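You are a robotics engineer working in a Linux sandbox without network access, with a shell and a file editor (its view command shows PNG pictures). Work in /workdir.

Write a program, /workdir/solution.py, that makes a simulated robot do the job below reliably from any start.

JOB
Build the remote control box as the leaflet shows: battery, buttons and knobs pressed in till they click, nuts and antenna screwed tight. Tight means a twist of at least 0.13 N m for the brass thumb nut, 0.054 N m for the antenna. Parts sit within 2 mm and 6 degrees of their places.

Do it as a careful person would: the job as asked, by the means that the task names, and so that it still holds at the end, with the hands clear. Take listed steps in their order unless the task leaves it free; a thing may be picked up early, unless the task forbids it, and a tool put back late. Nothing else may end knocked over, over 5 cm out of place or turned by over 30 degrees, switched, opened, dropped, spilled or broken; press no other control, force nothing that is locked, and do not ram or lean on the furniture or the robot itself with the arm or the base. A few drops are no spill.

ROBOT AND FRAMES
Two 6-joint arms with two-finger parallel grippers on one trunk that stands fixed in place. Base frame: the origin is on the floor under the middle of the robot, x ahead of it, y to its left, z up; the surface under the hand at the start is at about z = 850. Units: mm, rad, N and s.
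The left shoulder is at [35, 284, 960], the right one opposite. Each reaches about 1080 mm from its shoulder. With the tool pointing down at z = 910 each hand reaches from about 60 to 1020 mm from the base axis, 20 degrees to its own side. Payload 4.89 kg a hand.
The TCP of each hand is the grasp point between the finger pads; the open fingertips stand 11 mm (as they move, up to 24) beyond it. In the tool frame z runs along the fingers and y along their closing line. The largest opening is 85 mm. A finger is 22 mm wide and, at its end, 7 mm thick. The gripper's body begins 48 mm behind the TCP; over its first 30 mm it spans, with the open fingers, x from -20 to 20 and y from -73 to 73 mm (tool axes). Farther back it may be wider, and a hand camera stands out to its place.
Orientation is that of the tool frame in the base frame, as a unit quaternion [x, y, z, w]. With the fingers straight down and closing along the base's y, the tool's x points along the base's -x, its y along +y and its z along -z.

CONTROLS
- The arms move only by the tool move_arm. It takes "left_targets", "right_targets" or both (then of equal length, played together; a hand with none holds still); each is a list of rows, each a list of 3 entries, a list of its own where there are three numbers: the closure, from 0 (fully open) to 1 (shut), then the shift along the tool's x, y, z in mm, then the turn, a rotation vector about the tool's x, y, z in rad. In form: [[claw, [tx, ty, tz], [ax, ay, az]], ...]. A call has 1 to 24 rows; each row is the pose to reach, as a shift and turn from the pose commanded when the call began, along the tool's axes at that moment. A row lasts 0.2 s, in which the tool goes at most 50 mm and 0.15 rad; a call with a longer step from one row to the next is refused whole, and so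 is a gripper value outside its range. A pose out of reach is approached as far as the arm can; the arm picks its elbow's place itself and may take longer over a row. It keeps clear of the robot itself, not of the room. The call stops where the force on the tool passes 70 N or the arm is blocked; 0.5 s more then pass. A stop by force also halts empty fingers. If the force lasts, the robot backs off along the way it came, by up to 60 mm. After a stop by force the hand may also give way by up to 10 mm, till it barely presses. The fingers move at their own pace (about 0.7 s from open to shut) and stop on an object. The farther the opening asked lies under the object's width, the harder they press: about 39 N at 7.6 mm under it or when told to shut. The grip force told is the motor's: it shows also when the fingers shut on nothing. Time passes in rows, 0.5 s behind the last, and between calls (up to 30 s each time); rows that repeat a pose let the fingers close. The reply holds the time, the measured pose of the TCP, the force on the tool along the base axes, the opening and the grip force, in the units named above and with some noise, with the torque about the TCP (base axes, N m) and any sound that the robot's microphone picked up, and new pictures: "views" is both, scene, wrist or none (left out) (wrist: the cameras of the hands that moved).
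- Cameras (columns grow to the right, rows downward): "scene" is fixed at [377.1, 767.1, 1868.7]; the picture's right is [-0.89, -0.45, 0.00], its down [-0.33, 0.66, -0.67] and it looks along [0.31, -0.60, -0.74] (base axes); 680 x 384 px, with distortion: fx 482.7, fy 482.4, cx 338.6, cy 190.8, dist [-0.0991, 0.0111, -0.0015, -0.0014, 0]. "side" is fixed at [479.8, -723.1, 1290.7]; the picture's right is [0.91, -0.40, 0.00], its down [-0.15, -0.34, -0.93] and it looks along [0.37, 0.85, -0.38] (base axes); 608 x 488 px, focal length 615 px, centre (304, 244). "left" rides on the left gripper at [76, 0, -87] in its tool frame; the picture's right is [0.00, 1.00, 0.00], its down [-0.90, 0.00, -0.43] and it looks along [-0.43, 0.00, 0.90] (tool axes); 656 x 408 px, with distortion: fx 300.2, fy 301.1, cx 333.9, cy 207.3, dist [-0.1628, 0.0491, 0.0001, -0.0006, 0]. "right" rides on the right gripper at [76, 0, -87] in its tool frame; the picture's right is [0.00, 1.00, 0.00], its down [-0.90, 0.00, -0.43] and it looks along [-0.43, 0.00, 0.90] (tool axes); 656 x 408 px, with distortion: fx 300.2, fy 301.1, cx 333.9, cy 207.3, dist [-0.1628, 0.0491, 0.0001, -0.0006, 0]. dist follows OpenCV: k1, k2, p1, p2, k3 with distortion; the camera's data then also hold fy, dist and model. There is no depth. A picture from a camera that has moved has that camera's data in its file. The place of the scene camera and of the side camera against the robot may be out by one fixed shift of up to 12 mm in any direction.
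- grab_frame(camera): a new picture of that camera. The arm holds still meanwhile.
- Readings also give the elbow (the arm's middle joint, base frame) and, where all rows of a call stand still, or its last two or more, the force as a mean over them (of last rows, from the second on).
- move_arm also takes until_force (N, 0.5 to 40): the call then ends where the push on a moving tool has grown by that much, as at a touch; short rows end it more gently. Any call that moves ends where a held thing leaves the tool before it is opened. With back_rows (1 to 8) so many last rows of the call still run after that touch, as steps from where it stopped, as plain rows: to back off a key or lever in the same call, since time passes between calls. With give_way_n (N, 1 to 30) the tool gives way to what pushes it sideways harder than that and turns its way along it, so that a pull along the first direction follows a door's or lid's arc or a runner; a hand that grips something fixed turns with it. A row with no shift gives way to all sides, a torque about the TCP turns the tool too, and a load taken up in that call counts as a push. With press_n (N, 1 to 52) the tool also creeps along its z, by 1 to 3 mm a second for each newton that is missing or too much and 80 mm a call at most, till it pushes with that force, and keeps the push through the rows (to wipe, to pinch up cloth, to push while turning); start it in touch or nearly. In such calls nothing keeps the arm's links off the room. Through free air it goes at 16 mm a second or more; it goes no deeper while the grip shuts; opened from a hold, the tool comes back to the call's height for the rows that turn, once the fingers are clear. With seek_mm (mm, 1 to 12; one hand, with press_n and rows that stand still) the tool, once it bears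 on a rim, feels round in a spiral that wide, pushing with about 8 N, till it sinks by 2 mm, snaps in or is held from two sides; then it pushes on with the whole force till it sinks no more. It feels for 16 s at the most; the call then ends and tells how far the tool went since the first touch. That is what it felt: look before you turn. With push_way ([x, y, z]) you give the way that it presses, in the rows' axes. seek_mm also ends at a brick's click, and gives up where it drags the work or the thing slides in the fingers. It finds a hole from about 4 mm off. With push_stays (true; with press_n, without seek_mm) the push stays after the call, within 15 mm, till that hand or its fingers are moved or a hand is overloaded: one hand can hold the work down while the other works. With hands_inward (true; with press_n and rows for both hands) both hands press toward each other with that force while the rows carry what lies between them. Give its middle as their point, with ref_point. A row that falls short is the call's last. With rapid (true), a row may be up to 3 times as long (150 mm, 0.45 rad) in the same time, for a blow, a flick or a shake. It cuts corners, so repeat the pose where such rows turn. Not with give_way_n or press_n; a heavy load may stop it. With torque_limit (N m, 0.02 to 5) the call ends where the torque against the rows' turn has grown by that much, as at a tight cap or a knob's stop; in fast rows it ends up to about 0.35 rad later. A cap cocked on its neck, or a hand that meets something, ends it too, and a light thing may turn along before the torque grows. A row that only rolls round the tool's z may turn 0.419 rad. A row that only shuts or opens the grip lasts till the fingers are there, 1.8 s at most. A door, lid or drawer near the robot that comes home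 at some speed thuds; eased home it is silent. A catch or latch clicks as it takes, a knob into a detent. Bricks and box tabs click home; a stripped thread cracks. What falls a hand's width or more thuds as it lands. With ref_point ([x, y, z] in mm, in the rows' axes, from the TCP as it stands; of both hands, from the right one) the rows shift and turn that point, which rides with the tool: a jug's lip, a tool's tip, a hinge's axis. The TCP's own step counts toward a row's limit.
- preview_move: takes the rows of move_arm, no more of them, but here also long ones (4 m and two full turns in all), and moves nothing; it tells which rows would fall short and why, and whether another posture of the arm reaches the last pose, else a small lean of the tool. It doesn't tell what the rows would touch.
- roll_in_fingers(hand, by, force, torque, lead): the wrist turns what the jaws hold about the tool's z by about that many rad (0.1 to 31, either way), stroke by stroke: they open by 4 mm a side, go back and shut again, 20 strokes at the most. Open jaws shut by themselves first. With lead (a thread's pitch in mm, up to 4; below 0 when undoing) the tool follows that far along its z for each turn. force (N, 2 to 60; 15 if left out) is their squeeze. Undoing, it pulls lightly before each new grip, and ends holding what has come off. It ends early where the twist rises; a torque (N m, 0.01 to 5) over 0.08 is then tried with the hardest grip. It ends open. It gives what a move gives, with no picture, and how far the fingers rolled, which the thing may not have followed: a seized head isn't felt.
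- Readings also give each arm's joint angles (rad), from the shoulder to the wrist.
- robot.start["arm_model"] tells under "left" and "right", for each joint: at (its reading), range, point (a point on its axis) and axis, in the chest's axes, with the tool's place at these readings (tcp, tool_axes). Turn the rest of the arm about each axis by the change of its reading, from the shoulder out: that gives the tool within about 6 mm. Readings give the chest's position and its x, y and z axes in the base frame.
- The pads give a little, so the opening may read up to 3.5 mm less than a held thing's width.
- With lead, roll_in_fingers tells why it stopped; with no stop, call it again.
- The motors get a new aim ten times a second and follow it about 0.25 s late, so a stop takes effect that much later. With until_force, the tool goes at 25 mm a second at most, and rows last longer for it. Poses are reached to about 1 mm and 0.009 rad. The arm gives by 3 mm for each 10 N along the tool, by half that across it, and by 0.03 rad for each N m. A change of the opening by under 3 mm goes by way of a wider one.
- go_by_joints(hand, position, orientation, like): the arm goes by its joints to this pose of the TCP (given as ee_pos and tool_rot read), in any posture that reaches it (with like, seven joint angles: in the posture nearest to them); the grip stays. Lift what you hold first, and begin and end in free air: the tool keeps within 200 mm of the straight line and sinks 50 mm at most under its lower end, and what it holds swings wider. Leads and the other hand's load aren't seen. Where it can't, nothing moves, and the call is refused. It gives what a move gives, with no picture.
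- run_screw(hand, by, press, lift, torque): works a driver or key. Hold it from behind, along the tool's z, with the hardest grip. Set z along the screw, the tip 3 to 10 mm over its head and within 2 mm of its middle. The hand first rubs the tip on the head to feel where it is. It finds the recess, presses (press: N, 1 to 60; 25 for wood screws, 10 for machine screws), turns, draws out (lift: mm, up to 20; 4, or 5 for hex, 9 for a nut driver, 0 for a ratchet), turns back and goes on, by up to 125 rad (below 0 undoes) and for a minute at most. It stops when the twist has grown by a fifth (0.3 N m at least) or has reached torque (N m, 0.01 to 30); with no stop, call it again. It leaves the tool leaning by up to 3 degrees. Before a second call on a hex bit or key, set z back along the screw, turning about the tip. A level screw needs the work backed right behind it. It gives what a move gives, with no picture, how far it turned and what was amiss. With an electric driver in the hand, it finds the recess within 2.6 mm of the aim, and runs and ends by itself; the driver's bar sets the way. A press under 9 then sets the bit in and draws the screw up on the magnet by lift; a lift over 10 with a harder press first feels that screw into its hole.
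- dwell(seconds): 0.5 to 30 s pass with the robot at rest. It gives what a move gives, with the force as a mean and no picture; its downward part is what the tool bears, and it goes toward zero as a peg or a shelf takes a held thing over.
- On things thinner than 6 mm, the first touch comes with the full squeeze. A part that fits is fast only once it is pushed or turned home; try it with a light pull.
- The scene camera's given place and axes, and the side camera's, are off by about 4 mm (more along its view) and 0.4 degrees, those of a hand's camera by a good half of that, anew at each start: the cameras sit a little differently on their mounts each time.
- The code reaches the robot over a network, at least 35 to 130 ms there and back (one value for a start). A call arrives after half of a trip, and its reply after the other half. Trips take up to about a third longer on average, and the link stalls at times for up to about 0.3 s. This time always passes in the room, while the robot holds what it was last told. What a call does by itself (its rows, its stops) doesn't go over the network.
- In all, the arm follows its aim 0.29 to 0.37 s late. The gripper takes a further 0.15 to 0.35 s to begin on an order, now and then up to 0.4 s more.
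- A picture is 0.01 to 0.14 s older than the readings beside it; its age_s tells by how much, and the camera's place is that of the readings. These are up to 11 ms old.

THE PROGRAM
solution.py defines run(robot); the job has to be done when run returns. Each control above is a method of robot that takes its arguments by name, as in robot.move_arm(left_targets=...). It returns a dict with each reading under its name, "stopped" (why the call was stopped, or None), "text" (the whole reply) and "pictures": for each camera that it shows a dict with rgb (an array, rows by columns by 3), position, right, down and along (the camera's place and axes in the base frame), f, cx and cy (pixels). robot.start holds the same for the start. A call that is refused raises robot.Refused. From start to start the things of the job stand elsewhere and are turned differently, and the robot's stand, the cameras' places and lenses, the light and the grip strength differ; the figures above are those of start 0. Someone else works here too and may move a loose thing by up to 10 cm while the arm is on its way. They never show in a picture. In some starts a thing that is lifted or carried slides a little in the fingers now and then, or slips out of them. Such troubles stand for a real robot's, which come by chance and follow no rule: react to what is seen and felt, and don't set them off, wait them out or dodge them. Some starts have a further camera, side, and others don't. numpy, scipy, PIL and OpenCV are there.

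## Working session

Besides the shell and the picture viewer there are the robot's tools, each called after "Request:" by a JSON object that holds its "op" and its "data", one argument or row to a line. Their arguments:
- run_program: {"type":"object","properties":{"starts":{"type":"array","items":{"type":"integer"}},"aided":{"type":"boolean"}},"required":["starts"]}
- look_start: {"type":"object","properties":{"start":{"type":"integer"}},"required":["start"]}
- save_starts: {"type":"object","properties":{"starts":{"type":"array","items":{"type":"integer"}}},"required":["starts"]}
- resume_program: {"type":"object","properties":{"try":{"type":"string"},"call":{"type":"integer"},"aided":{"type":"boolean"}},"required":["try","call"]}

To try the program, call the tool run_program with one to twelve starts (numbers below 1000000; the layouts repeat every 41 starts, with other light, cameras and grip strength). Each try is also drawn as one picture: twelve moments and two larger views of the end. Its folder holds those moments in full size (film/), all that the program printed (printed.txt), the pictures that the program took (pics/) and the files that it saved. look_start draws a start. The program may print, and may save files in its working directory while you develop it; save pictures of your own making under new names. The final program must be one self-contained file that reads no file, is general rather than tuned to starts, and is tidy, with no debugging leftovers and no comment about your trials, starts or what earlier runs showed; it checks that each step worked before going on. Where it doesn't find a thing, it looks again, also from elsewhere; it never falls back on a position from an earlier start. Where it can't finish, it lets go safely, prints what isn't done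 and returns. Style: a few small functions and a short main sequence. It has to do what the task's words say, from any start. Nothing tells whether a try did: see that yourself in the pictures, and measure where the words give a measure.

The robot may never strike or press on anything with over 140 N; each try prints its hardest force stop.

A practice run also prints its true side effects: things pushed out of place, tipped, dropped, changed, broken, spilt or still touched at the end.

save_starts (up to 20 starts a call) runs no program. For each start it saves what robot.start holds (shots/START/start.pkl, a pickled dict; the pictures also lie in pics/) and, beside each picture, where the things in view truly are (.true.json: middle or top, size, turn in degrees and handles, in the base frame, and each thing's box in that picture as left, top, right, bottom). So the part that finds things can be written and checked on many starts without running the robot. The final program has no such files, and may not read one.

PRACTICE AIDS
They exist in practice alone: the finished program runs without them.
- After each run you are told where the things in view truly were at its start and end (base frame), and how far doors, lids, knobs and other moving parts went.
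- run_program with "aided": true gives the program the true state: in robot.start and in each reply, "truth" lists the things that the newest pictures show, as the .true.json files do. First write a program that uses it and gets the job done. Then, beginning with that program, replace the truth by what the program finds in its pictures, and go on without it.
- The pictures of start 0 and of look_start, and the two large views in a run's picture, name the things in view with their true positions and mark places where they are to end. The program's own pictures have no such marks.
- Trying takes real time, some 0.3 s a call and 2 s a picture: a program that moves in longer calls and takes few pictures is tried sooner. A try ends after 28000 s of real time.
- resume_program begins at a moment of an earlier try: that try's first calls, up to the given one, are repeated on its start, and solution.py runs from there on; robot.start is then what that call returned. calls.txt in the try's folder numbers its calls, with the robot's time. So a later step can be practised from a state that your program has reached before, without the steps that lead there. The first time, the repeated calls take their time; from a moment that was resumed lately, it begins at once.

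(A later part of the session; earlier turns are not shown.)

Request:
{"op": "run_program", "data": {
  "starts": [40,2562,6815,6790,6317,824,6266,6320,4369,733,2530,672]
}}

```text
start 40: the program ran to its end; ended at 1263 s after 547 calls; force stops 0; side effects: none; picture: runs/029_start40/film.png
truly, at the start (base frame, mm): front panel middle [960.0, 143.0, 884.0], turned -135.0 degrees; nine-volt battery middle [619.0, -94.0, 868.0], turned 170.0 degrees; brass thumb nut middle [749.0, -180.0, 865.0], turned -124.0 degrees; brass thumb nut middle [648.0, -247.0, 865.0], turned -54.0 degrees; green push button middle [678.0, -64.0, 873.0], turned -117.0 degrees; yellow push button middle [784.0, -331.0, 864.0], turned -43.0 degrees; red push button middle [532.0, -186.0, 864.0], turned 17.0 degrees; blue push button middle [655.0, -402.0, 864.0], turned -35.0 degrees; encoder knob middle [715.0, -258.0, 860.0], turned 38.0 degrees; encoder knob middle [581.0, -157.0, 867.0], turned -148.0 degrees; encoder knob middle [667.0, -297.0, 858.0], turned -66.0 degrees; antenna middle [612.0, -208.0, 892.0], turned -135.0 degrees
truly, at the end (base frame, mm): front panel middle [810.0, -6.0, 916.0], turned -135.0 degrees; nine-volt battery middle [776.0, -29.0, 872.0], turned -135.0 degrees; brass thumb nut middle [783.0, -95.0, 914.0], turned 67.0 degrees; brass thumb nut middle [900.0, 20.0, 914.0], turned -88.0 degrees; green push button middle [858.0, 33.0, 902.0], turned -117.0 degrees; yellow push button middle [833.0, 8.0, 902.0], turned -37.0 degrees; red push button middle [832.0, 60.0, 902.0], turned 34.0 degrees; blue push button middle [806.0, 35.0, 902.0], turned -11.0 degrees; encoder knob middle [736.0, -33.0, 919.0], turned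 -124.0 degrees; encoder knob middle [778.0, -46.0, 919.0], turned -171.0 degrees; encoder knob middle [766.0, -3.0, 919.0], turned 13.0 degrees; antenna middle [815.0, -62.0, 943.0], turned -121.0 degrees
truly, parts that move: fourth-lowest-row fifth-from-left drawer slides from 0 (shut) to 118 (open) mm: 0 at the start, 0 to 0 on the way, 0 at the end; sweep button slides from 0 (shut) to 3 (open) mm: -0 at the start, -0 to -0 on the way, -0 at the end; fourth-lowest-row fourth-from-left drawer slides from 0 (shut) to 118 (open) mm: 0 at the start, 0 to 0 on the way, 0 at the end; fourth-lowest-row sixth-from-left drawer slides from 0 (shut) to 118 (open) mm: 0 at the start, 0 to 0 on the way, 0 at the end; fifth-lowest-row far-right drawer slides from 0 (shut) to 118 (open) mm: 4 at the start, 4 to 4 on the way, 4 at the end; fourth-lowest-row far-right drawer slides from 0 (shut) to 118 (open) mm: 0 at the start, 0 to 0 on the way, 0 at the end; motors drawer slides from 0 (shut) to 118 (open) mm: 0 at the start, 0 to 0 on the way, 0 at the end; fourth-lowest-row seventh-from-left drawer slides from 0 (shut) to 118 (open) mm: 0 at the start, 0 to 0 on the way, 0 at the end
trouble: the blue button is not where it was
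trouble: a part slipped out of the right hand
the box is built

start 2562: the program ran to its end; ended at 1000 s after 397 calls; force stops 0; side effects: none; picture: runs/029_start2562/film.png
truly, at the start (base frame, mm): front panel middle [992.0, 288.0, 884.0], turned 152.0 degrees; nine-volt battery middle [725.0, -278.0, 859.0], turned -146.0 degrees; brass thumb nut middle [669.0, -267.0, 856.0], turned -26.0 degrees; brass thumb nut middle [707.0, 61.0, 865.0], turned 88.0 degrees; green push button middle [738.0, -79.0, 873.0], turned -117.0 degrees; yellow push button middle [611.0, -124.0, 864.0], turned -89.0 degrees; red push button middle [783.0, -52.0, 873.0], turned 136.0 degrees; blue push button middle [692.0, 7.0, 873.0], turned -172.0 degrees; encoder knob middle [578.0, -186.0, 858.0], turned 98.0 degrees; encoder knob middle [522.0, -121.0, 858.0], turned -157.0 degrees; encoder knob middle [780.0, -172.0, 858.0], turned 101.0 degrees; antenna middle [647.0, -103.0, 892.0], turned -135.0 degrees; control case middle [847.0, 100.0, 886.0], turned -135.0 degrees; green project board middle [847.0, 100.0, 861.0], turned -135.0 degrees
truly, at the end (base frame, mm): front panel middle [847.0, 100.0, 916.0], turned -135.0 degrees; nine-volt battery middle [813.0, 77.0, 872.0], turned -135.0 degrees; brass thumb nut middle [937.0, 126.0, 914.0], turned -29.0 degrees; brass thumb nut middle [820.0, 11.0, 914.0], turned -172.0 degrees; green push button middle [895.0, 139.0, 902.0], turned -97.0 degrees; yellow push button middle [869.0, 114.0, 902.0], turned 68.0 degrees; red push button middle [868.0, 166.0, 902.0], turned -72.0 degrees; blue push button middle [843.0, 141.0, 902.0], turned -159.0 degrees; encoder knob middle [802.0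, 102.0, 919.0], turned 113.0 degrees; encoder knob middle [773.0, 72.0, 919.0], turned -149.0 degrees; encoder knob middle [815.0, 59.0, 919.0], turned 17.0 degrees; antenna middle [852.0, 44.0, 943.0], turned -71.0 degrees; closet door middle [543.0, -919.0, 1015.0], turned to 0.0 degrees (shut 0.0, open 95.0)
truly, parts that move: closet door turns from 0 (shut) to 95 (open) degrees: 0 at the start, 0 to 0 on the way, 0 at the end; third-lowest-row centre-right drawer slides from 0 (shut) to 118 (open) mm: 0 at the start, 0 to 0 on the way, 0 at the end; sweep button slides from 0 (shut) to 3 (open) mm: -0 at the start, -0 to -0 on the way, -0 at the end; fifth-lowest-row far-right drawer slides from 0 (shut) to 118 (open) mm: 4 at the start, 4 to 4 on the way, 4 at the end; fourth-lowest-row far-right drawer slides from 0 (shut) to 118 (open) mm: 0 at the start, 0 to 0 on the way, 0 at the end; motors drawer slides from 0 (shut) to 118 (open) mm: 0 at the start, 0 to 0 on the way, 0 at the end; second-lowest-row far-right drawer slides from 0 (shut) to 118 (open) mm: 0 at the start, 0 to 0 on the way, 0 at the end; bottom-row far-right drawer slides from 0 (shut) to 118 (open) mm: 0 at the start, 0 to 0 on the way, 0 at the end
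the box is built

start 6815: the program ran to its end; ended at 937 s after 385 calls; force stops 0; side effects: none; picture: runs/029_start6815/film.png
truly, at the start (base frame, mm): front panel middle [964.0, 248.0, 884.0], turned 137.0 degrees; nine-volt battery middle [578.0, -86.0, 868.0], turned -131.0 degrees; brass thumb nut middle [565.0, -226.0, 856.0], turned -32.0 degrees; brass thumb nut middle [670.0, -9.0, 865.0], turned -12.0 degrees; green push button middle [548.0, -179.0, 864.0], turned -133.0 degrees; yellow push button middle [682.0, -324.0, 864.0], turned 58.0 degrees; red push button middle [692.0, -125.0, 873.0], turned -136.0 degrees; blue push button middle [535.0, -121.0, 864.0], turned -32.0 degrees; encoder knob middle [625.0, -56.0, 867.0], turned 148.0 degrees; encoder knob middle [744.0, -44.0, 867.0], turned -7.0 degrees; encoder knob middle [635.0, -269.0, 858.0], turned -136.0 degrees; antenna middle [612.0, -138.0, 892.0], turned -135.0 degrees; relay middle [913.0, -304.0, 1110.0], turned -135.0 degrees
truly, at the end (base frame, mm): front panel middle [813.0, 65.0, 916.0], turned -135.0 degrees; nine-volt battery middle [778.0, 43.0, 872.0], turned -135.0 degrees; brass thumb nut middle [901.0, 92.0, 914.0], turned -22.0 degrees; brass thumb nut middle [785.0, -24.0, 914.0], turned -63.0 degrees; green push button middle [861.0, 105.0, 902.0], turned -103.0 degrees; yellow push button middle [836.0, 79.0, 902.0], turned 92.0 degrees; red push button middle [834.0, 131.0, 902.0], turned -103.0 degrees; blue push button middle [809.0, 106.0, 902.0], turned -30.0 degrees; encoder knob middle [768.0, 67.0, 919.0], turned 153.0 degrees; encoder knob middle [781.0, 25.0, 919.0], turned -164.0 degrees; encoder knob middle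 [739.0, 38.0, 919.0], turned -114.0 degrees; antenna middle [818.0, 9.0, 943.0], turned -112.0 degrees; closet door middle [508.0, -954.0, 1015.0], turned to 0.0 degrees (shut 0.0, open 95.0); door lever middle [699.0, -762.0, 940.0], turned to -0.0 degrees (shut 0.0, open 40.0)
truly, parts that move: closet door turns from 0 (shut) to 95 (open) degrees: 0 at the start, 0 to 0 on the way, 0 at the end; door lever turns from 0 (shut) to 40 (open) degrees: -0 at the start, -0 to -0 on the way, -0 at the end; sweep button slides from 0 (shut) to 3 (open) mm: -0 at the start, -0 to -0 on the way, -0 at the end; fourth-lowest-row far-right drawer slides from 0 (shut) to 118 (open) mm: 0 at the start, 0 to 0 on the way, 0 at the end; fifth-lowest-row far-right drawer slides from 0 (shut) to 118 (open) mm: 4 at the start, 4 to 4 on the way, 4 at the end; servo tester switch turns from -12 (shut) to 12 (open) degrees: -12 at the start, -12 to -12 on the way, -12 at the end; third-lowest-row far-right drawer slides from 0 (shut) to 118 (open) mm: 0 at the start, 0 to 0 on the way, 0 at the end; second-lowest-row far-right drawer slides from 0 (shut) to 118 (open) mm: 0 at the start, 0 to 0 on the way, 0 at the end
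the box is built

start 6790: the program ran to its end; ended at 892 s after 384 calls; force stops 0; side effects: none; picture: runs/029_start6790/film.png
truly, at the start (base frame, mm): front panel middle [752.0, 284.0, 883.0], turned 166.0 degrees; nine-volt battery middle [712.0, -141.0, 868.0], turned -45.0 degrees; brass thumb nut middle [718.0, -70.0, 865.0], turned -90.0 degrees; brass thumb nut middle [866.0, -273.0, 856.0], turned 101.0 degrees; green push button middle [840.0, -165.0, 873.0], turned -90.0 degrees; yellow push button middle [840.0, -65.0, 873.0], turned -90.0 degrees; red push button middle [927.0, -187.0, 864.0], turned -109.0 degrees; blue push button middle [775.0, -65.0, 873.0], turned 7.0 degrees; encoder knob middle [748.0, -281.0, 858.0], turned 20.0 degrees; encoder knob middle [778.0, -115.0, 867.0], turned -90.0 degrees; encoder knob middle [778.0, -165.0, 867.0], turned -90.0 degrees; antenna middle [780.0, -215.0, 892.0], turned -90.0 degrees; sweep button middle [737.0, 458.0, 883.0], slid to -0.0 (shut 0.0, open 3.0); battery pack middle [791.0, 462.0, 896.0], turned -90.0 degrees; servo tester switch middle [737.0, 494.0, 882.0], turned to -12.0 degrees (shut -12.0, open 12.0); control case middle [778.0, 70.0, 886.0], turned -90.0 degrees
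truly, at the end (base frame, mm): front panel middle [777.0, 69.0, 916.0], turned -90.0 degrees; nine-volt battery middle [769.0, 30.0, 872.0], turned -90.0 degrees; brass thumb nut middle [821.0, -12.0, 914.0], turned -68.0 degrees; brass thumb nut middle [821.0, 152.0, 914.0], turned 161.0 degrees; green push button middle [783.0, 131.0, 902.0], turned -69.0 degrees; yellow push button middle [783.0, 95.0, 902.0], turned -134.0 degrees; red push button middle [745.0, 131.0, 902.0], turned -80.0 degrees; blue push button middle [745.0, 95.0, 902.0], turned 23.0 degrees; encoder knob middle [743.0, -3.0, 919.0], turned 42.0 degrees; encoder knob middle [782.0, 18.0, 919.0], turned -86.0 degrees; encoder knob middle [743.0, 39.0, 919.0], turned -77.0 degrees; antenna middle [819.0, 33.0, 943.0], turned -53.0 degrees
truly, parts that move: sweep button slides from 0 (shut) to 3 (open) mm: -0 at the start, -0 to -0 on the way, -0 at the end; servo tester switch turns from -12 (shut) to 12 (open) degrees: -12 at the start, -12 to -12 on the way, -12 at the end; fourth-lowest-row far-right drawer slides from 0 (shut) to 118 (open) mm: 0 at the start, 0 to 0 on the way, 0 at the end; fifth-lowest-row far-right drawer slides from 0 (shut) to 118 (open) mm: 4 at the start, 4 to 4 on the way, 4 at the end; motors drawer slides from 0 (shut) to 118 (open) mm: 0 at the start, 0 to 0 on the way, 0 at the end; second-lowest-row far-right drawer slides from 0 (shut) to 118 (open) mm: 0 at the start, 0 to 0 on the way, 0 at the end; bottom-row far-right drawer slides from 0 (shut) to 118 (open) mm: 0 at the start, 0 to 0 on the way, 0 at the end; third-lowest-row far-right drawer slides from 0 (shut) to 118 (open) mm: 0 at the start, 0 to 0 on the way, 0 at the end
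the box is built

start 6317: the program ran to its end; ended at 1013 s after 403 calls; force stops 0; side effects: none; picture: runs/029_start6317/film.png
truly, at the start (base frame, mm): front panel middle [890.0, 72.0, 884.0], turned -135.0 degrees; nine-volt battery middle [554.0, -225.0, 868.0], turned 121.0 degrees; brass thumb nut middle [600.0, -133.0, 865.0], turned -135.0 degrees; brass thumb nut middle [677.0, -188.0, 865.0], turned 56.0 degrees; green push button middle [664.0, -350.0, 864.0], turned 91.0 degrees; yellow push button middle [570.0, -469.0, 864.0], turned 82.0 degrees; red push button middle [503.0, -373.0, 864.0], turned -46.0 degrees; blue push button middle [551.0, -369.0, 863.0], turned -12.0 degrees; encoder knob middle [428.0, -310.0, 858.0], turned 108.0 degrees; encoder knob middle [719.0, -443.0, 858.0], turned -142.0 degrees; encoder knob middle [464.0, -335.0, 858.0], turned -116.0 degrees; antenna middle [541.0, -279.0, 892.0], turned -135.0 degrees; control case middle [741.0, -76.0, 886.0], turned -135.0 degrees; fifth-lowest-row far-right drawer middle [888.0, -476.0, 1112.0], slid to 4.0 (shut 0.0, open 118.0); motors drawer middle [891.0, -479.0, 1157.0], slid to 0.0 (shut 0.0, open 118.0); green project board middle [741.0, -76.0, 861.0], turned -135.0 degrees
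truly, at the end (base frame, mm): front panel middle [740.0, -77.0, 916.0], turned -135.0 degrees; nine-volt battery middle [707.0, -100.0, 872.0], turned -136.0 degrees; brass thumb nut middle [830.0, -50.0, 914.0], turned 130.0 degrees; brass thumb nut middle [714.0, -166.0, 914.0], turned 134.0 degrees; green push button middle [789.0, -38.0, 902.0], turned 105.0 degrees; yellow push button middle [763.0, -63.0, 902.0], turned 123.0 degrees; red push button middle [762.0, -11.0, 902.0], turned -8.0 degrees; blue push button middle [736.0, -36.0, 902.0], turned 16.0 degrees; encoder knob middle [696.0, -75.0, 919.0], turned 131.0 degrees; encoder knob middle [666.0, -105.0, 919.0], turned -78.0 degrees; encoder knob middle [709.0, -117.0, 919.0], turned -150.0 degrees; antenna middle [745.0, -133.0, 943.0], turned -126.0 degrees
truly, parts that move: fifth-lowest-row far-right drawer slides from 0 (shut) to 118 (open) mm: 4 at the start, 4 to 4 on the way, 4 at the end; motors drawer slides from 0 (shut) to 118 (open) mm: 0 at the start, 0 to 0 on the way, 0 at the end; fourth-lowest-row fifth-from-left drawer slides from 0 (shut) to 118 (open) mm: 0 at the start, 0 to 0 on the way, 0 at the end; sweep button slides from 0 (shut) to 3 (open) mm: -0 at the start, -0 to -0 on the way, -0 at the end; fourth-lowest-row far-right drawer slides from 0 (shut) to 118 (open) mm: 0 at the start, 0 to 0 on the way, 0 at the end; second-lowest-row far-right drawer slides from 0 (shut) to 118 (open) mm: 0 at the start, 0 to 0 on the way, 0 at the end; third-lowest-row far-right drawer slides from 0 (shut) to 118 (open) mm: 0 at the start, 0 to 0 on the way, 0 at the end; bottom-row far-right drawer slides from 0 (shut) to 118 (open) mm: 0 at the start, 0 to 0 on the way, 0 at the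 end
trouble: a part slipped out of the right hand
the box is built

start 824: the program ran to its end; ended at 1051 s after 413 calls; force stops 0; side effects: none; picture: runs/029_start824/film.png
truly, at the start (base frame, mm): front panel middle [928.0, 272.0, 882.0], turned -159.0 degrees; nine-volt battery middle [578.0, -86.0, 868.0], turned -131.0 degrees; brass thumb nut middle [718.0, -222.0, 856.0], turned 176.0 degrees; brass thumb nut middle [528.0, -193.0, 856.0], turned 67.0 degrees; green push button middle [570.0, -218.0, 864.0], turned 142.0 degrees; yellow push button middle [736.0, -87.0, 873.0], turned 93.0 degrees; red push button middle [632.0, -28.0, 873.0], turned -47.0 degrees; blue push button middle [495.0, -142.0, 864.0], turned -80.0 degrees; encoder knob middle [676.0, -229.0, 860.0], turned -148.0 degrees; encoder knob middle [714.0, -138.0, 867.0], turned 161.0 degrees; encoder knob middle [693.0, -289.0, 858.0], turned 83.0 degrees; antenna middle [612.0, -138.0, 892.0], turned -135.0 degrees
truly, at the end (base frame, mm): front panel middle [812.0, 65.0, 916.0], turned -135.0 degrees; nine-volt battery middle [778.0, 42.0, 872.0], turned -135.0 degrees; brass thumb nut middle [785.0, -24.0, 914.0], turned -108.0 degrees; brass thumb nut middle [901.0, 92.0, 914.0], turned 98.0 degrees; green push button middle [860.0, 105.0, 902.0], turned -176.0 degrees; yellow push button middle [834.0, 79.0, 902.0], turned 104.0 degrees; red push button middle [833.0, 132.0, 902.0], turned -31.0 degrees; blue push button middle [808.0, 106.0, 902.0], turned -72.0 degrees; encoder knob middle [737.0, 38.0, 919.0], turned -72.0 degrees; encoder knob middle [780.0, 25.0, 919.0], turned 100.0 degrees; encoder knob middle [767.0, 68.0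, 919.0], turned 111.0 degrees; antenna middle [817.0, 10.0, 943.0], turned -130.0 degrees; closet door middle [508.0, -954.0, 1015.0], turned to 0.0 degrees (shut 0.0, open 95.0); door lever middle [699.0, -762.0, 940.0], turned to -0.0 degrees (shut 0.0, open 40.0)
truly, parts that move: closet door turns from 0 (shut) to 95 (open) degrees: 0 at the start, 0 to 0 on the way, 0 at the end; door lever turns from 0 (shut) to 40 (open) degrees: -0 at the start, -0 to -0 on the way, -0 at the end; sweep button slides from 0 (shut) to 3 (open) mm: -0 at the start, -0 to -0 on the way, -0 at the end; fourth-lowest-row far-right drawer slides from 0 (shut) to 118 (open) mm: 0 at the start, 0 to 0 on the way, 0 at the end; fifth-lowest-row far-right drawer slides from 0 (shut) to 118 (open) mm: 4 at the start, 4 to 4 on the way, 4 at the end; motors drawer slides from 0 (shut) to 118 (open) mm: 0 at the start, 0 to 0 on the way, 0 at the end; servo tester switch turns from -12 (shut) to 12 (open) degrees: -12 at the start, -12 to -12 on the way, -12 at the end; second-lowest-row far-right drawer slides from 0 (shut) to 118 (open) mm: 0 at the start, 0 to 0 on the way, 0 at the end
trouble: the battery is not where it was
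the box is built

start 6266: the program ran to its end; ended at 927 s after 413 calls; force stops 0; side effects: none; picture: runs/029_start6266/film.png
truly, at the start (base frame, mm): front panel middle [925.0, 108.0, 884.0], turned -135.0 degrees; nine-volt battery middle [622.0, -95.0, 868.0], turned 58.0 degrees; brass thumb nut middle [622.0, -196.0, 865.0], turned 15.0 degrees; brass thumb nut middle [715.0, -204.0, 865.0], turned -57.0 degrees; green push button middle [456.0, -327.0, 864.0], turned 77.0 degrees; yellow push button middle [658.0, -146.0, 873.0], turned -152.0 degrees; red push button middle [660.0, -230.0, 873.0], turned -38.0 degrees; blue push button middle [597.0, -278.0, 873.0], turned -167.0 degrees; encoder knob middle [626.0, -340.0, 858.0], turned 8.0 degrees; encoder knob middle [715.0, -330.0, 858.0], turned -135.0 degrees; encoder knob middle [566.0, -392.0, 858.0], turned -44.0 degrees; antenna middle [576.0, -244.0, 892.0], turned -135.0 degrees; control case middle [776.0, -41.0, 886.0], turned -135.0 degrees; green project board middle [776.0, -41.0, 861.0], turned -135.0 degrees
truly, at the end (base frame, mm): front panel middle [775.0, -40.0, 916.0], turned -135.0 degrees; nine-volt battery middle [741.0, -63.0, 872.0], turned -135.0 degrees; brass thumb nut middle [864.0, -14.0, 914.0], turned 114.0 degrees; brass thumb nut middle [748.0, -129.0, 914.0], turned 156.0 degrees; green push button middle [823.0, -1.0, 902.0], turned 104.0 degrees; yellow push button middle [797.0, -26.0, 902.0], turned -145.0 degrees; red push button middle [796.0, 26.0, 902.0], turned -16.0 degrees; blue push button middle [770.0, 1.0, 902.0], turned -43.0 degrees; encoder knob middle [730.0, -38.0, 919.0], turned -39.0 degrees; encoder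 knob middle [743.0, -80.0, 919.0], turned 86.0 degrees; encoder knob middle [700.0, -67.0, 919.0], turned -11.0 degrees; antenna middle [779.0, -96.0, 943.0], turned -102.0 degrees
truly, parts that move: fourth-lowest-row fifth-from-left drawer slides from 0 (shut) to 118 (open) mm: 0 at the start, 0 to 0 on the way, 0 at the end; sweep button slides from 0 (shut) to 3 (open) mm: -0 at the start, -0 to -0 on the way, -0 at the end; fourth-lowest-row far-right drawer slides from 0 (shut) to 118 (open) mm: 0 at the start, 0 to 0 on the way, 0 at the end; fifth-lowest-row far-right drawer slides from 0 (shut) to 118 (open) mm: 4 at the start, 4 to 4 on the way, 4 at the end; motors drawer slides from 0 (shut) to 118 (open) mm: 0 at the start, 0 to 0 on the way, 0 at the end; second-lowest-row far-right drawer slides from 0 (shut) to 118 (open) mm: 0 at the start, 0 to 0 on the way, 0 at the end; bottom-row far-right drawer slides from 0 (shut) to 118 (open) mm: 0 at the start, 0 to 0 on the way, 0 at the end; third-lowest-row far-right drawer slides from 0 (shut) to 118 (open) mm: 0 at the start, 0 to 0 on the way, 0 at the end
the box is built

start 6320: the program ran to its end; ended at 964 s after 395 calls; force stops 0; side effects: none; picture: runs/029_start6320/film.png
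truly, at the start (base frame, mm): front panel middle [925.0, 37.0, 884.0], turned -135.0 degrees; nine-volt battery middle [543.0, -263.0, 868.0], turned -131.0 degrees; brass thumb nut middle [478.0, -341.0, 856.0], turned -35.0 degrees; brass thumb nut middle [532.0, -342.0, 856.0], turned 137.0 degrees; green push button middle [535.0, -444.0, 864.0], turned 97.0 degrees; yellow push button middle [593.0, -232.0, 873.0], turned -154.0 degrees; red push button middle [702.0, -213.0, 873.0], turned -147.0 degrees; blue push button middle [652.0, -413.0, 863.0], turned -136.0 degrees; encoder knob middle [641.0, -323.0, 867.0], turned -175.0 degrees; encoder knob middle [666.0, -467.0, 858.0], turned -58.0 degrees; encoder knob middle [607.0, -351.0, 867.0], turned -82.0 degrees; antenna middle [576.0, -315.0, 892.0], turned -135.0 degrees; relay middle [877.0, -480.0, 1110.0], turned -135.0 degrees; fifth-lowest-row far-right drawer middle [924.0, -511.0, 1112.0], slid to 4.0 (shut 0.0, open 118.0); motors drawer middle [926.0, -514.0, 1157.0], slid to 0.0 (shut 0.0, open 118.0); breadboard middle [934.0, -480.0, 1195.0], turned -141.0 degrees
truly, at the end (base frame, mm): front panel middle [776.0, -113.0, 916.0], turned -135.0 degrees; nine-volt battery middle [742.0, -135.0, 872.0], turned -136.0 degrees; brass thumb nut middle [749.0, -202.0, 914.0], turned -53.0 degrees; brass thumb nut middle [865.0, -86.0, 914.0], turned 133.0 degrees; green push button middle [824.0, -73.0, 902.0], turned 140.0 degrees; yellow push button middle [799.0, -98.0, 902.0], turned -147.0 degrees; red push button middle [797.0, -46.0, 902.0], turned -121.0 degrees; blue push button middle [772.0, -72.0, 902.0], turned -167.0 degrees; encoder knob middle [744.0, -153.0, 919.0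], turned -156.0 degrees; encoder knob middle [702.0, -140.0, 919.0], turned -32.0 degrees; encoder knob middle [732.0, -111.0, 919.0], turned -23.0 degrees; antenna middle [781.0, -168.0, 943.0], turned -172.0 degrees
truly, parts that move: fifth-lowest-row far-right drawer slides from 0 (shut) to 118 (open) mm: 4 at the start, 4 to 4 on the way, 4 at the end; motors drawer slides from 0 (shut) to 118 (open) mm: 0 at the start, 0 to 0 on the way, 0 at the end; sweep button slides from 0 (shut) to 3 (open) mm: -0 at the start, -0 to -0 on the way, -0 at the end; fourth-lowest-row far-right drawer slides from 0 (shut) to 118 (open) mm: 0 at the start, 0 to 0 on the way, 0 at the end; second-lowest-row far-right drawer slides from 0 (shut) to 118 (open) mm: 0 at the start, 0 to 0 on the way, 0 at the end; bottom-row far-right drawer slides from 0 (shut) to 118 (open) mm: 0 at the start, 0 to 0 on the way, 0 at the end
trouble: the nut is not where it was
the box is built

start 4369: the program ran to its end; ended at 1000 s after 431 calls; force stops 0; side effects: none; picture: runs/029_start4369/film.png
truly, at the start (base frame, mm): front panel middle [986.0, 185.0, 884.0], turned 38.0 degrees; nine-volt battery middle [773.0, -291.0, 859.0], turned 135.0 degrees; brass thumb nut middle [795.0, -107.0, 865.0], turned -90.0 degrees; brass thumb nut middle [763.0, -151.0, 865.0], turned 53.0 degrees; green push button middle [553.0, -161.0, 864.0], turned 26.0 degrees; yellow push button middle [680.0, -74.0, 873.0], turned -175.0 degrees; red push button middle [613.0, -240.0, 864.0], turned -9.0 degrees; blue push button middle [729.0, -345.0, 864.0], turned -151.0 degrees; encoder knob middle [723.0, -47.0, 867.0], turned -156.0 degrees; encoder knob middle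 [648.0, -274.0, 858.0], turned -148.0 degrees; encoder knob middle [614.0, -129.0, 867.0], turned 88.0 degrees; antenna middle [647.0, -173.0, 892.0], turned -135.0 degrees; light switch middle [927.0, -565.0, 1111.0], turned to 26.0 degrees (shut -26.0, open 26.0); fifth-lowest-row far-right drawer middle [994.0, -370.0, 1112.0], slid to 4.0 (shut 0.0, open 118.0); motors drawer middle [997.0, -373.0, 1157.0], slid to 0.0 (shut 0.0, open 118.0); fourth-lowest-row far-right drawer middle [997.0, -373.0, 1067.0], slid to 0.0 (shut 0.0, open 118.0)
truly, at the end (base frame, mm): front panel middle [848.0, 30.0, 916.0], turned -135.0 degrees; nine-volt battery middle [813.0, 7.0, 872.0], turned -135.0 degrees; brass thumb nut middle [820.0, -59.0, 914.0], turned -32.0 degrees; brass thumb nut middle [936.0, 56.0, 914.0], turned 64.0 degrees; green push button middle [896.0, 70.0, 902.0], turned 35.0 degrees; yellow push button middle [870.0, 44.0, 902.0], turned -169.0 degrees; red push button middle [869.0, 96.0, 902.0], turned 11.0 degrees; blue push button middle [843.0, 71.0, 902.0], turned -124.0 degrees; encoder knob middle [816.0, -10.0, 919.0], turned -155.0 degrees; encoder knob middle [773.0, 2.0, 919.0], turned -126.0 degrees; encoder knob middle [803.0, 32.0, 919.0], turned 158.0 degrees; antenna middle [853.0, -26.0, 943.0], turned -74.0 degrees
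truly, parts that move: light switch turns from -26 (shut) to 26 (open) degrees: 26 at the start, 26 to 26 on the way, 26 at the end; fifth-lowest-row far-right drawer slides from 0 (shut) to 118 (open) mm: 4 at the start, 4 to 4 on the way, 4 at the end; motors drawer slides from 0 (shut) to 118 (open) mm: 0 at the start, 0 to 0 on the way, 0 at the end; fourth-lowest-row far-right drawer slides from 0 (shut) to 118 (open) mm: 0 at the start, 0 to 0 on the way, 0 at the end; fourth-lowest-row fifth-from-left drawer slides from 0 (shut) to 118 (open) mm: 0 at the start, 0 to 0 on the way, 0 at the end; sweep button slides from 0 (shut) to 3 (open) mm: -0 at the start, -0 to -0 on the way, -0 at the end; second-lowest-row centre-right drawer slides from 0 (shut) to 118 (open) mm: 0 at the start, 0 to 0 on the way, 0 at the end; third-lowest-row far-right drawer slides from 0 (shut) to 118 (open) mm: 0 at the start, 0 to 0 on the way, 0 at the end
the box is built

start 733: the program ran to its end; ended at 1022 s after 478 calls; force stops 0; side effects: none; picture: runs/029_start733/film.png
truly, at the start (base frame, mm): front panel middle [925.0, 108.0, 884.0], turned -135.0 degrees; nine-volt battery middle [556.0, -198.0, 868.0], turned 152.0 degrees; brass thumb nut middle [635.0, -97.0, 865.0], turned -135.0 degrees; brass thumb nut middle [499.0, -223.0, 856.0], turned -23.0 degrees; green push button middle [636.0, -220.0, 873.0], turned 163.0 degrees; yellow push button middle [615.0, -354.0, 864.0], turned 69.0 degrees; red push button middle [558.0, -307.0, 863.0], turned -62.0 degrees; blue push button middle [474.0, -284.0, 864.0], turned -54.0 degrees; encoder knob middle [700.0, -175.0, 867.0], turned 58.0 degrees; encoder knob middle [639.0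, -395.0, 858.0], turned 149.0 degrees; encoder knob middle [731.0, -374.0, 858.0], turned 28.0 degrees; antenna middle [576.0, -244.0, 892.0], turned -135.0 degrees; fifth-lowest-row far-right drawer middle [924.0, -440.0, 1112.0], slid to 4.0 (shut 0.0, open 118.0); motors drawer middle [926.0, -443.0, 1157.0], slid to 0.0 (shut 0.0, open 118.0); fourth-lowest-row far-right drawer middle [926.0, -443.0, 1067.0], slid to 0.0 (shut 0.0, open 118.0); control case middle [776.0, -41.0, 886.0], turned -135.0 degrees
truly, at the end (base frame, mm): front panel middle [776.0, -42.0, 916.0], turned -135.0 degrees; nine-volt battery middle [742.0, -64.0, 872.0], turned -136.0 degrees; brass thumb nut middle [749.0, -130.0, 914.0], turned -45.0 degrees; brass thumb nut middle [866.0, -15.0, 914.0], turned 148.0 degrees; green push button middle [824.0, -3.0, 902.0], turned -178.0 degrees; yellow push button middle [798.0, -28.0, 902.0], turned 90.0 degrees; red push button middle [797.0, 24.0, 902.0], turned -63.0 degrees; blue push button middle [772.0, -1.0, 902.0], turned -32.0 degrees; encoder knob middle [744.0, -83.0, 919.0], turned 65.0 degrees; encoder knob middle [702.0, -70.0, 919.0], turned 178.0 degrees; encoder knob middle [731.0, -40.0, 919.0], turned -130.0 degrees; antenna middle [781.0, -98.0, 943.0], turned -126.0 degrees
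truly, parts that move: fifth-lowest-row far-right drawer slides from 0 (shut) to 118 (open) mm: 4 at the start, 4 to 4 on the way, 4 at the end; motors drawer slides from 0 (shut) to 118 (open) mm: 0 at the start, 0 to 0 on the way, 0 at the end; fourth-lowest-row far-right drawer slides from 0 (shut) to 118 (open) mm: 0 at the start, 0 to 0 on the way, 0 at the end; sweep button slides from 0 (shut) to 3 (open) mm: -0 at the start, -0 to -0 on the way, -0 at the end; servo tester switch turns from -12 (shut) to 12 (open) degrees: -12 at the start, -12 to -12 on the way, -12 at the end; second-lowest-row far-right drawer slides from 0 (shut) to 118 (open) mm: 0 at the start, 0 to 0 on the way, 0 at the end; bottom-row far-right drawer slides from 0 (shut) to 118 (open) mm: 0 at the start, 0 to 0 on the way, 0 at the end
the box is built

start 2530: the program ran to its end; ended at 1038 s after 441 calls; force stops 0; side effects: none; picture: runs/029_start2530/film.png
truly, at the start (base frame, mm): front panel middle [959.0, 89.0, 882.0], turned -170.0 degrees; nine-volt battery middle [778.0, -425.0, 859.0], turned -119.0 degrees; brass thumb nut middle [725.0, -183.0, 865.0], turned -144.0 degrees; brass thumb nut middle [731.0, -291.0, 865.0], turned 47.0 degrees; green push button middle [570.0, -398.0, 864.0], turned 79.0 degrees; yellow push button middle [796.0, -251.0, 873.0], turned -135.0 degrees; red push button middle [628.0, -237.0, 873.0], turned 145.0 degrees; blue push button middle [767.0, -220.0, 873.0], turned -137.0 degrees; encoder knob middle [658.0, -387.0, 858.0], turned -28.0 degrees; encoder knob middle [685.0, -351.0, 867.0], turned -56.0 degrees; encoder knob middle [657.0, -464.0, 858.0], turned 166.0 degrees; antenna middle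 [647.0, -315.0, 892.0], turned -135.0 degrees
truly, at the end (base frame, mm): front panel middle [848.0, -112.0, 916.0], turned -135.0 degrees; nine-volt battery middle [813.0, -134.0, 872.0], turned -135.0 degrees; brass thumb nut middle [820.0, -201.0, 914.0], turned 130.0 degrees; brass thumb nut middle [936.0, -85.0, 914.0], turned 102.0 degrees; green push button middle [896.0, -72.0, 902.0], turned 114.0 degrees; yellow push button middle [871.0, -98.0, 902.0], turned 175.0 degrees; red push button middle [870.0, -45.0, 902.0], turned -168.0 degrees; blue push button middle [844.0, -71.0, 902.0], turned -124.0 degrees; encoder knob middle [804.0, -110.0, 919.0], turned 154.0 degrees; encoder knob middle [816.0, -152.0, 919.0], turned -103.0 degrees; encoder knob middle [774.0, -139.0, 919.0], turned -169.0 degrees; antenna middle [853.0, -168.0, 943.0], turned -128.0 degrees
truly, parts that move: sweep button slides from 0 (shut) to 3 (open) mm: -0 at the start, -0 to -0 on the way, -0 at the end; fourth-lowest-row far-right drawer slides from 0 (shut) to 118 (open) mm: 0 at the start, 0 to 0 on the way, 0 at the end; fifth-lowest-row far-right drawer slides from 0 (shut) to 118 (open) mm: 4 at the start, 4 to 4 on the way, 4 at the end; motors drawer slides from 0 (shut) to 118 (open) mm: 0 at the start, 0 to 0 on the way, 0 at the end; second-lowest-row far-right drawer slides from 0 (shut) to 118 (open) mm: 0 at the start, 0 to 0 on the way, 0 at the end; third-lowest-row far-right drawer slides from 0 (shut) to 118 (open) mm: 0 at the start, 0 to 0 on the way, 0 at the end; bottom-row far-right drawer slides from 0 (shut) to 118 (open) mm: 0 at the start, 0 to 0 on the way, 0 at the end; servo tester switch turns from -12 (shut) to 12 (open) degrees: -12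 at the start, -12 to -12 on the way, -12 at the end
trouble: the fingers did not get the red button
the box is built

start 672: the program ran to its end; ended at 936 s after 429 calls; force stops 0; side effects: none; picture: runs/029_start672/film.png
truly, at the start (base frame, mm): front panel middle [918.0, 143.0, 884.0], turned 179.0 degrees; nine-volt battery middle [631.0, -279.0, 868.0], turned -50.0 degrees; brass thumb nut middle [629.0, -123.0, 865.0], turned 100.0 degrees; brass thumb nut middle [588.0, -162.0, 865.0], turned 179.0 degrees; green push button middle [529.0, -301.0, 864.0], turned -177.0 degrees; yellow push button middle [699.0, -310.0, 864.0], turned -130.0 degrees; red push button middle [703.0, -214.0, 873.0], turned 76.0 degrees; blue push button middle [497.0, -260.0, 864.0], turned 134.0 degrees; encoder knob middle [623.0, -185.0, 867.0], turned 165.0 degrees; encoder knob middle [644.0, -227.0, 867.0], turned -145.0 degrees; encoder knob middle [665.0, -416.0, 858.0], turned -158.0 degrees; antenna middle [576.0, -244.0, 892.0], turned -135.0 degrees; control case middle [776.0, -41.0, 886.0], turned -135.0 degrees; green project board middle [776.0, -41.0, 861.0], turned -135.0 degrees; motors drawer middle [926.0, -443.0, 1157.0], slid to 0.0 (shut 0.0, open 118.0); fifth-lowest-row far-right drawer middle [923.0, -441.0, 1112.0], slid to 4.0 (shut 0.0, open 118.0)
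truly, at the end (base frame, mm): front panel middle [775.0, -42.0, 916.0], turned -135.0 degrees; nine-volt battery middle [741.0, -64.0, 872.0], turned -134.0 degrees; brass thumb nut middle [748.0, -131.0, 914.0], turned 54.0 degrees; brass thumb nut middle [864.0, -15.0, 914.0], turned -126.0 degrees; green push button middle [823.0, -3.0, 902.0], turned -157.0 degrees; yellow push button middle [797.0, -28.0, 902.0], turned -129.0 degrees; red push button middle [796.0, 24.0, 902.0], turned 157.0 degrees; blue push button middle [770.0, -1.0, 902.0], turned -155.0 degrees; encoder knob middle [743.0, -83.0, 919.0], turned 164.0 degrees; encoder knob middle [730.0, -41.0, 919.0], turned -131.0 degrees; encoder knob middle [701.0, -70.0, 919.0], turned -129.0 degrees; antenna middle [780.0, -98.0, 943.0], turned -120.0 degrees
truly, parts that move: motors drawer slides from 0 (shut) to 118 (open) mm: 0 at the start, 0 to 0 on the way, 0 at the end; fifth-lowest-row far-right drawer slides from 0 (shut) to 118 (open) mm: 4 at the start, 4 to 4 on the way, 4 at the end; sweep button slides from 0 (shut) to 3 (open) mm: -0 at the start, -0 to -0 on the way, -0 at the end; fourth-lowest-row far-right drawer slides from 0 (shut) to 118 (open) mm: 0 at the start, 0 to 0 on the way, 0 at the end; fourth-lowest-row seventh-from-left drawer slides from 0 (shut) to 118 (open) mm: 0 at the start, 0 to 0 on the way, 0 at the end; servo tester switch turns from -12 (shut) to 12 (open) degrees: -12 at the start, -12 to -12 on the way, -12 at the end; fourth-lowest-row fifth-from-left drawer slides from 0 (shut) to 118 (open) mm: 0 at the start, 0 to 0 on the way, 0 at the end; bottom-row far-right drawer slides from 0 (shut) to 118 (open) mm: 0 at the start, 0 to 0 on the way,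 0 at the end
the box is built
```

```bash
cd /workdir && md5sum solution.py old/final_029.py && wc -l solution.py && ls runs | tail -20 && ls runs/029_start40
```

```text
3e1606cee1371c210e3c3962870412ab  solution.py
3e1606cee1371c210e3c3962870412ab  old/final_029.py
1454 solution.py
027_start77
027_start78
027_start79
027_start80
027_start82
027_start90
028_start46
028_start72
029_start2530
029_start2562
029_start40
029_start4369
029_start6266
029_start6317
029_start6320
029_start672
029_start6790
029_start6815
029_start733
029_start824
calls.txt
film
film.png
pics
printed.txt
solution.py
```

View /workdir/runs/029_start40/film.png

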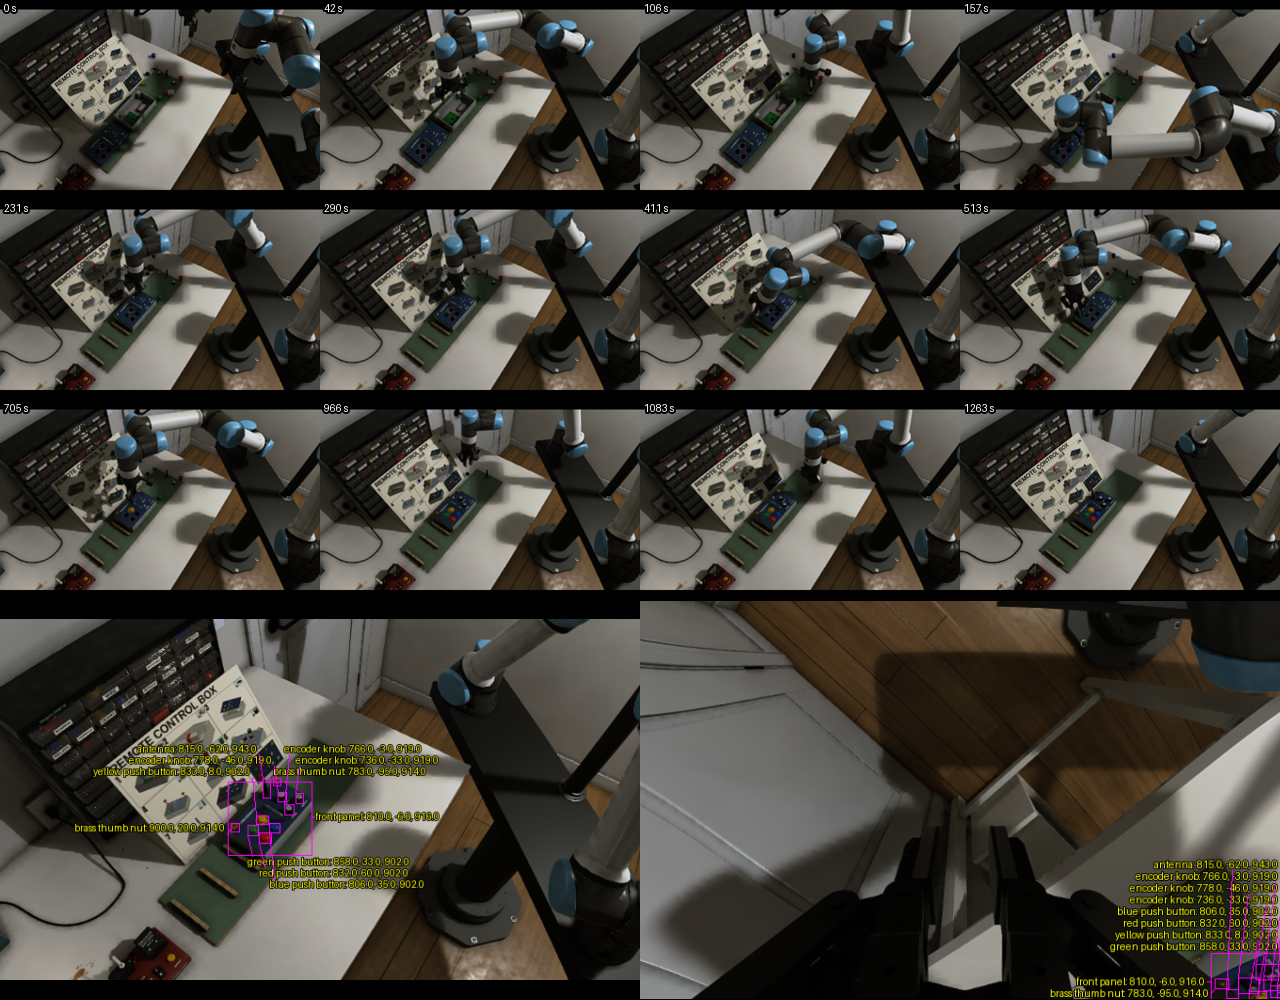

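```bash
cd /workdir && md5sum solution.py && for d in runs/029_*; do echo "== $d"; cut -c1-200 $d/printed.txt | tail -6; done; ls runs | grep -E "start(6060|1600|3241|4605|1718|5889|1442|6223|3420|6092|7366|2122)$"
```

```text
3e1606cee1371c210e3c3962870412ab  solution.py
== runs/029_start2530
trouble: the fingers did not get the red button
the box is built
== runs/029_start2562
the box is built
== runs/029_start40
trouble: the blue button is not where it was
trouble: a part slipped out of the right hand
the box is built
== runs/029_start4369
the box is built
== runs/029_start6266
the box is built
== runs/029_start6317
trouble: a part slipped out of the right hand
the box is built
== runs/029_start6320
trouble: the nut is not where it was
the box is built
== runs/029_start672
the box is built
== runs/029_start6790
the box is built
== runs/029_start6815
the box is built
== runs/029_start733
the box is built
== runs/029_start824
trouble: the battery is not where it was
the box is built
```

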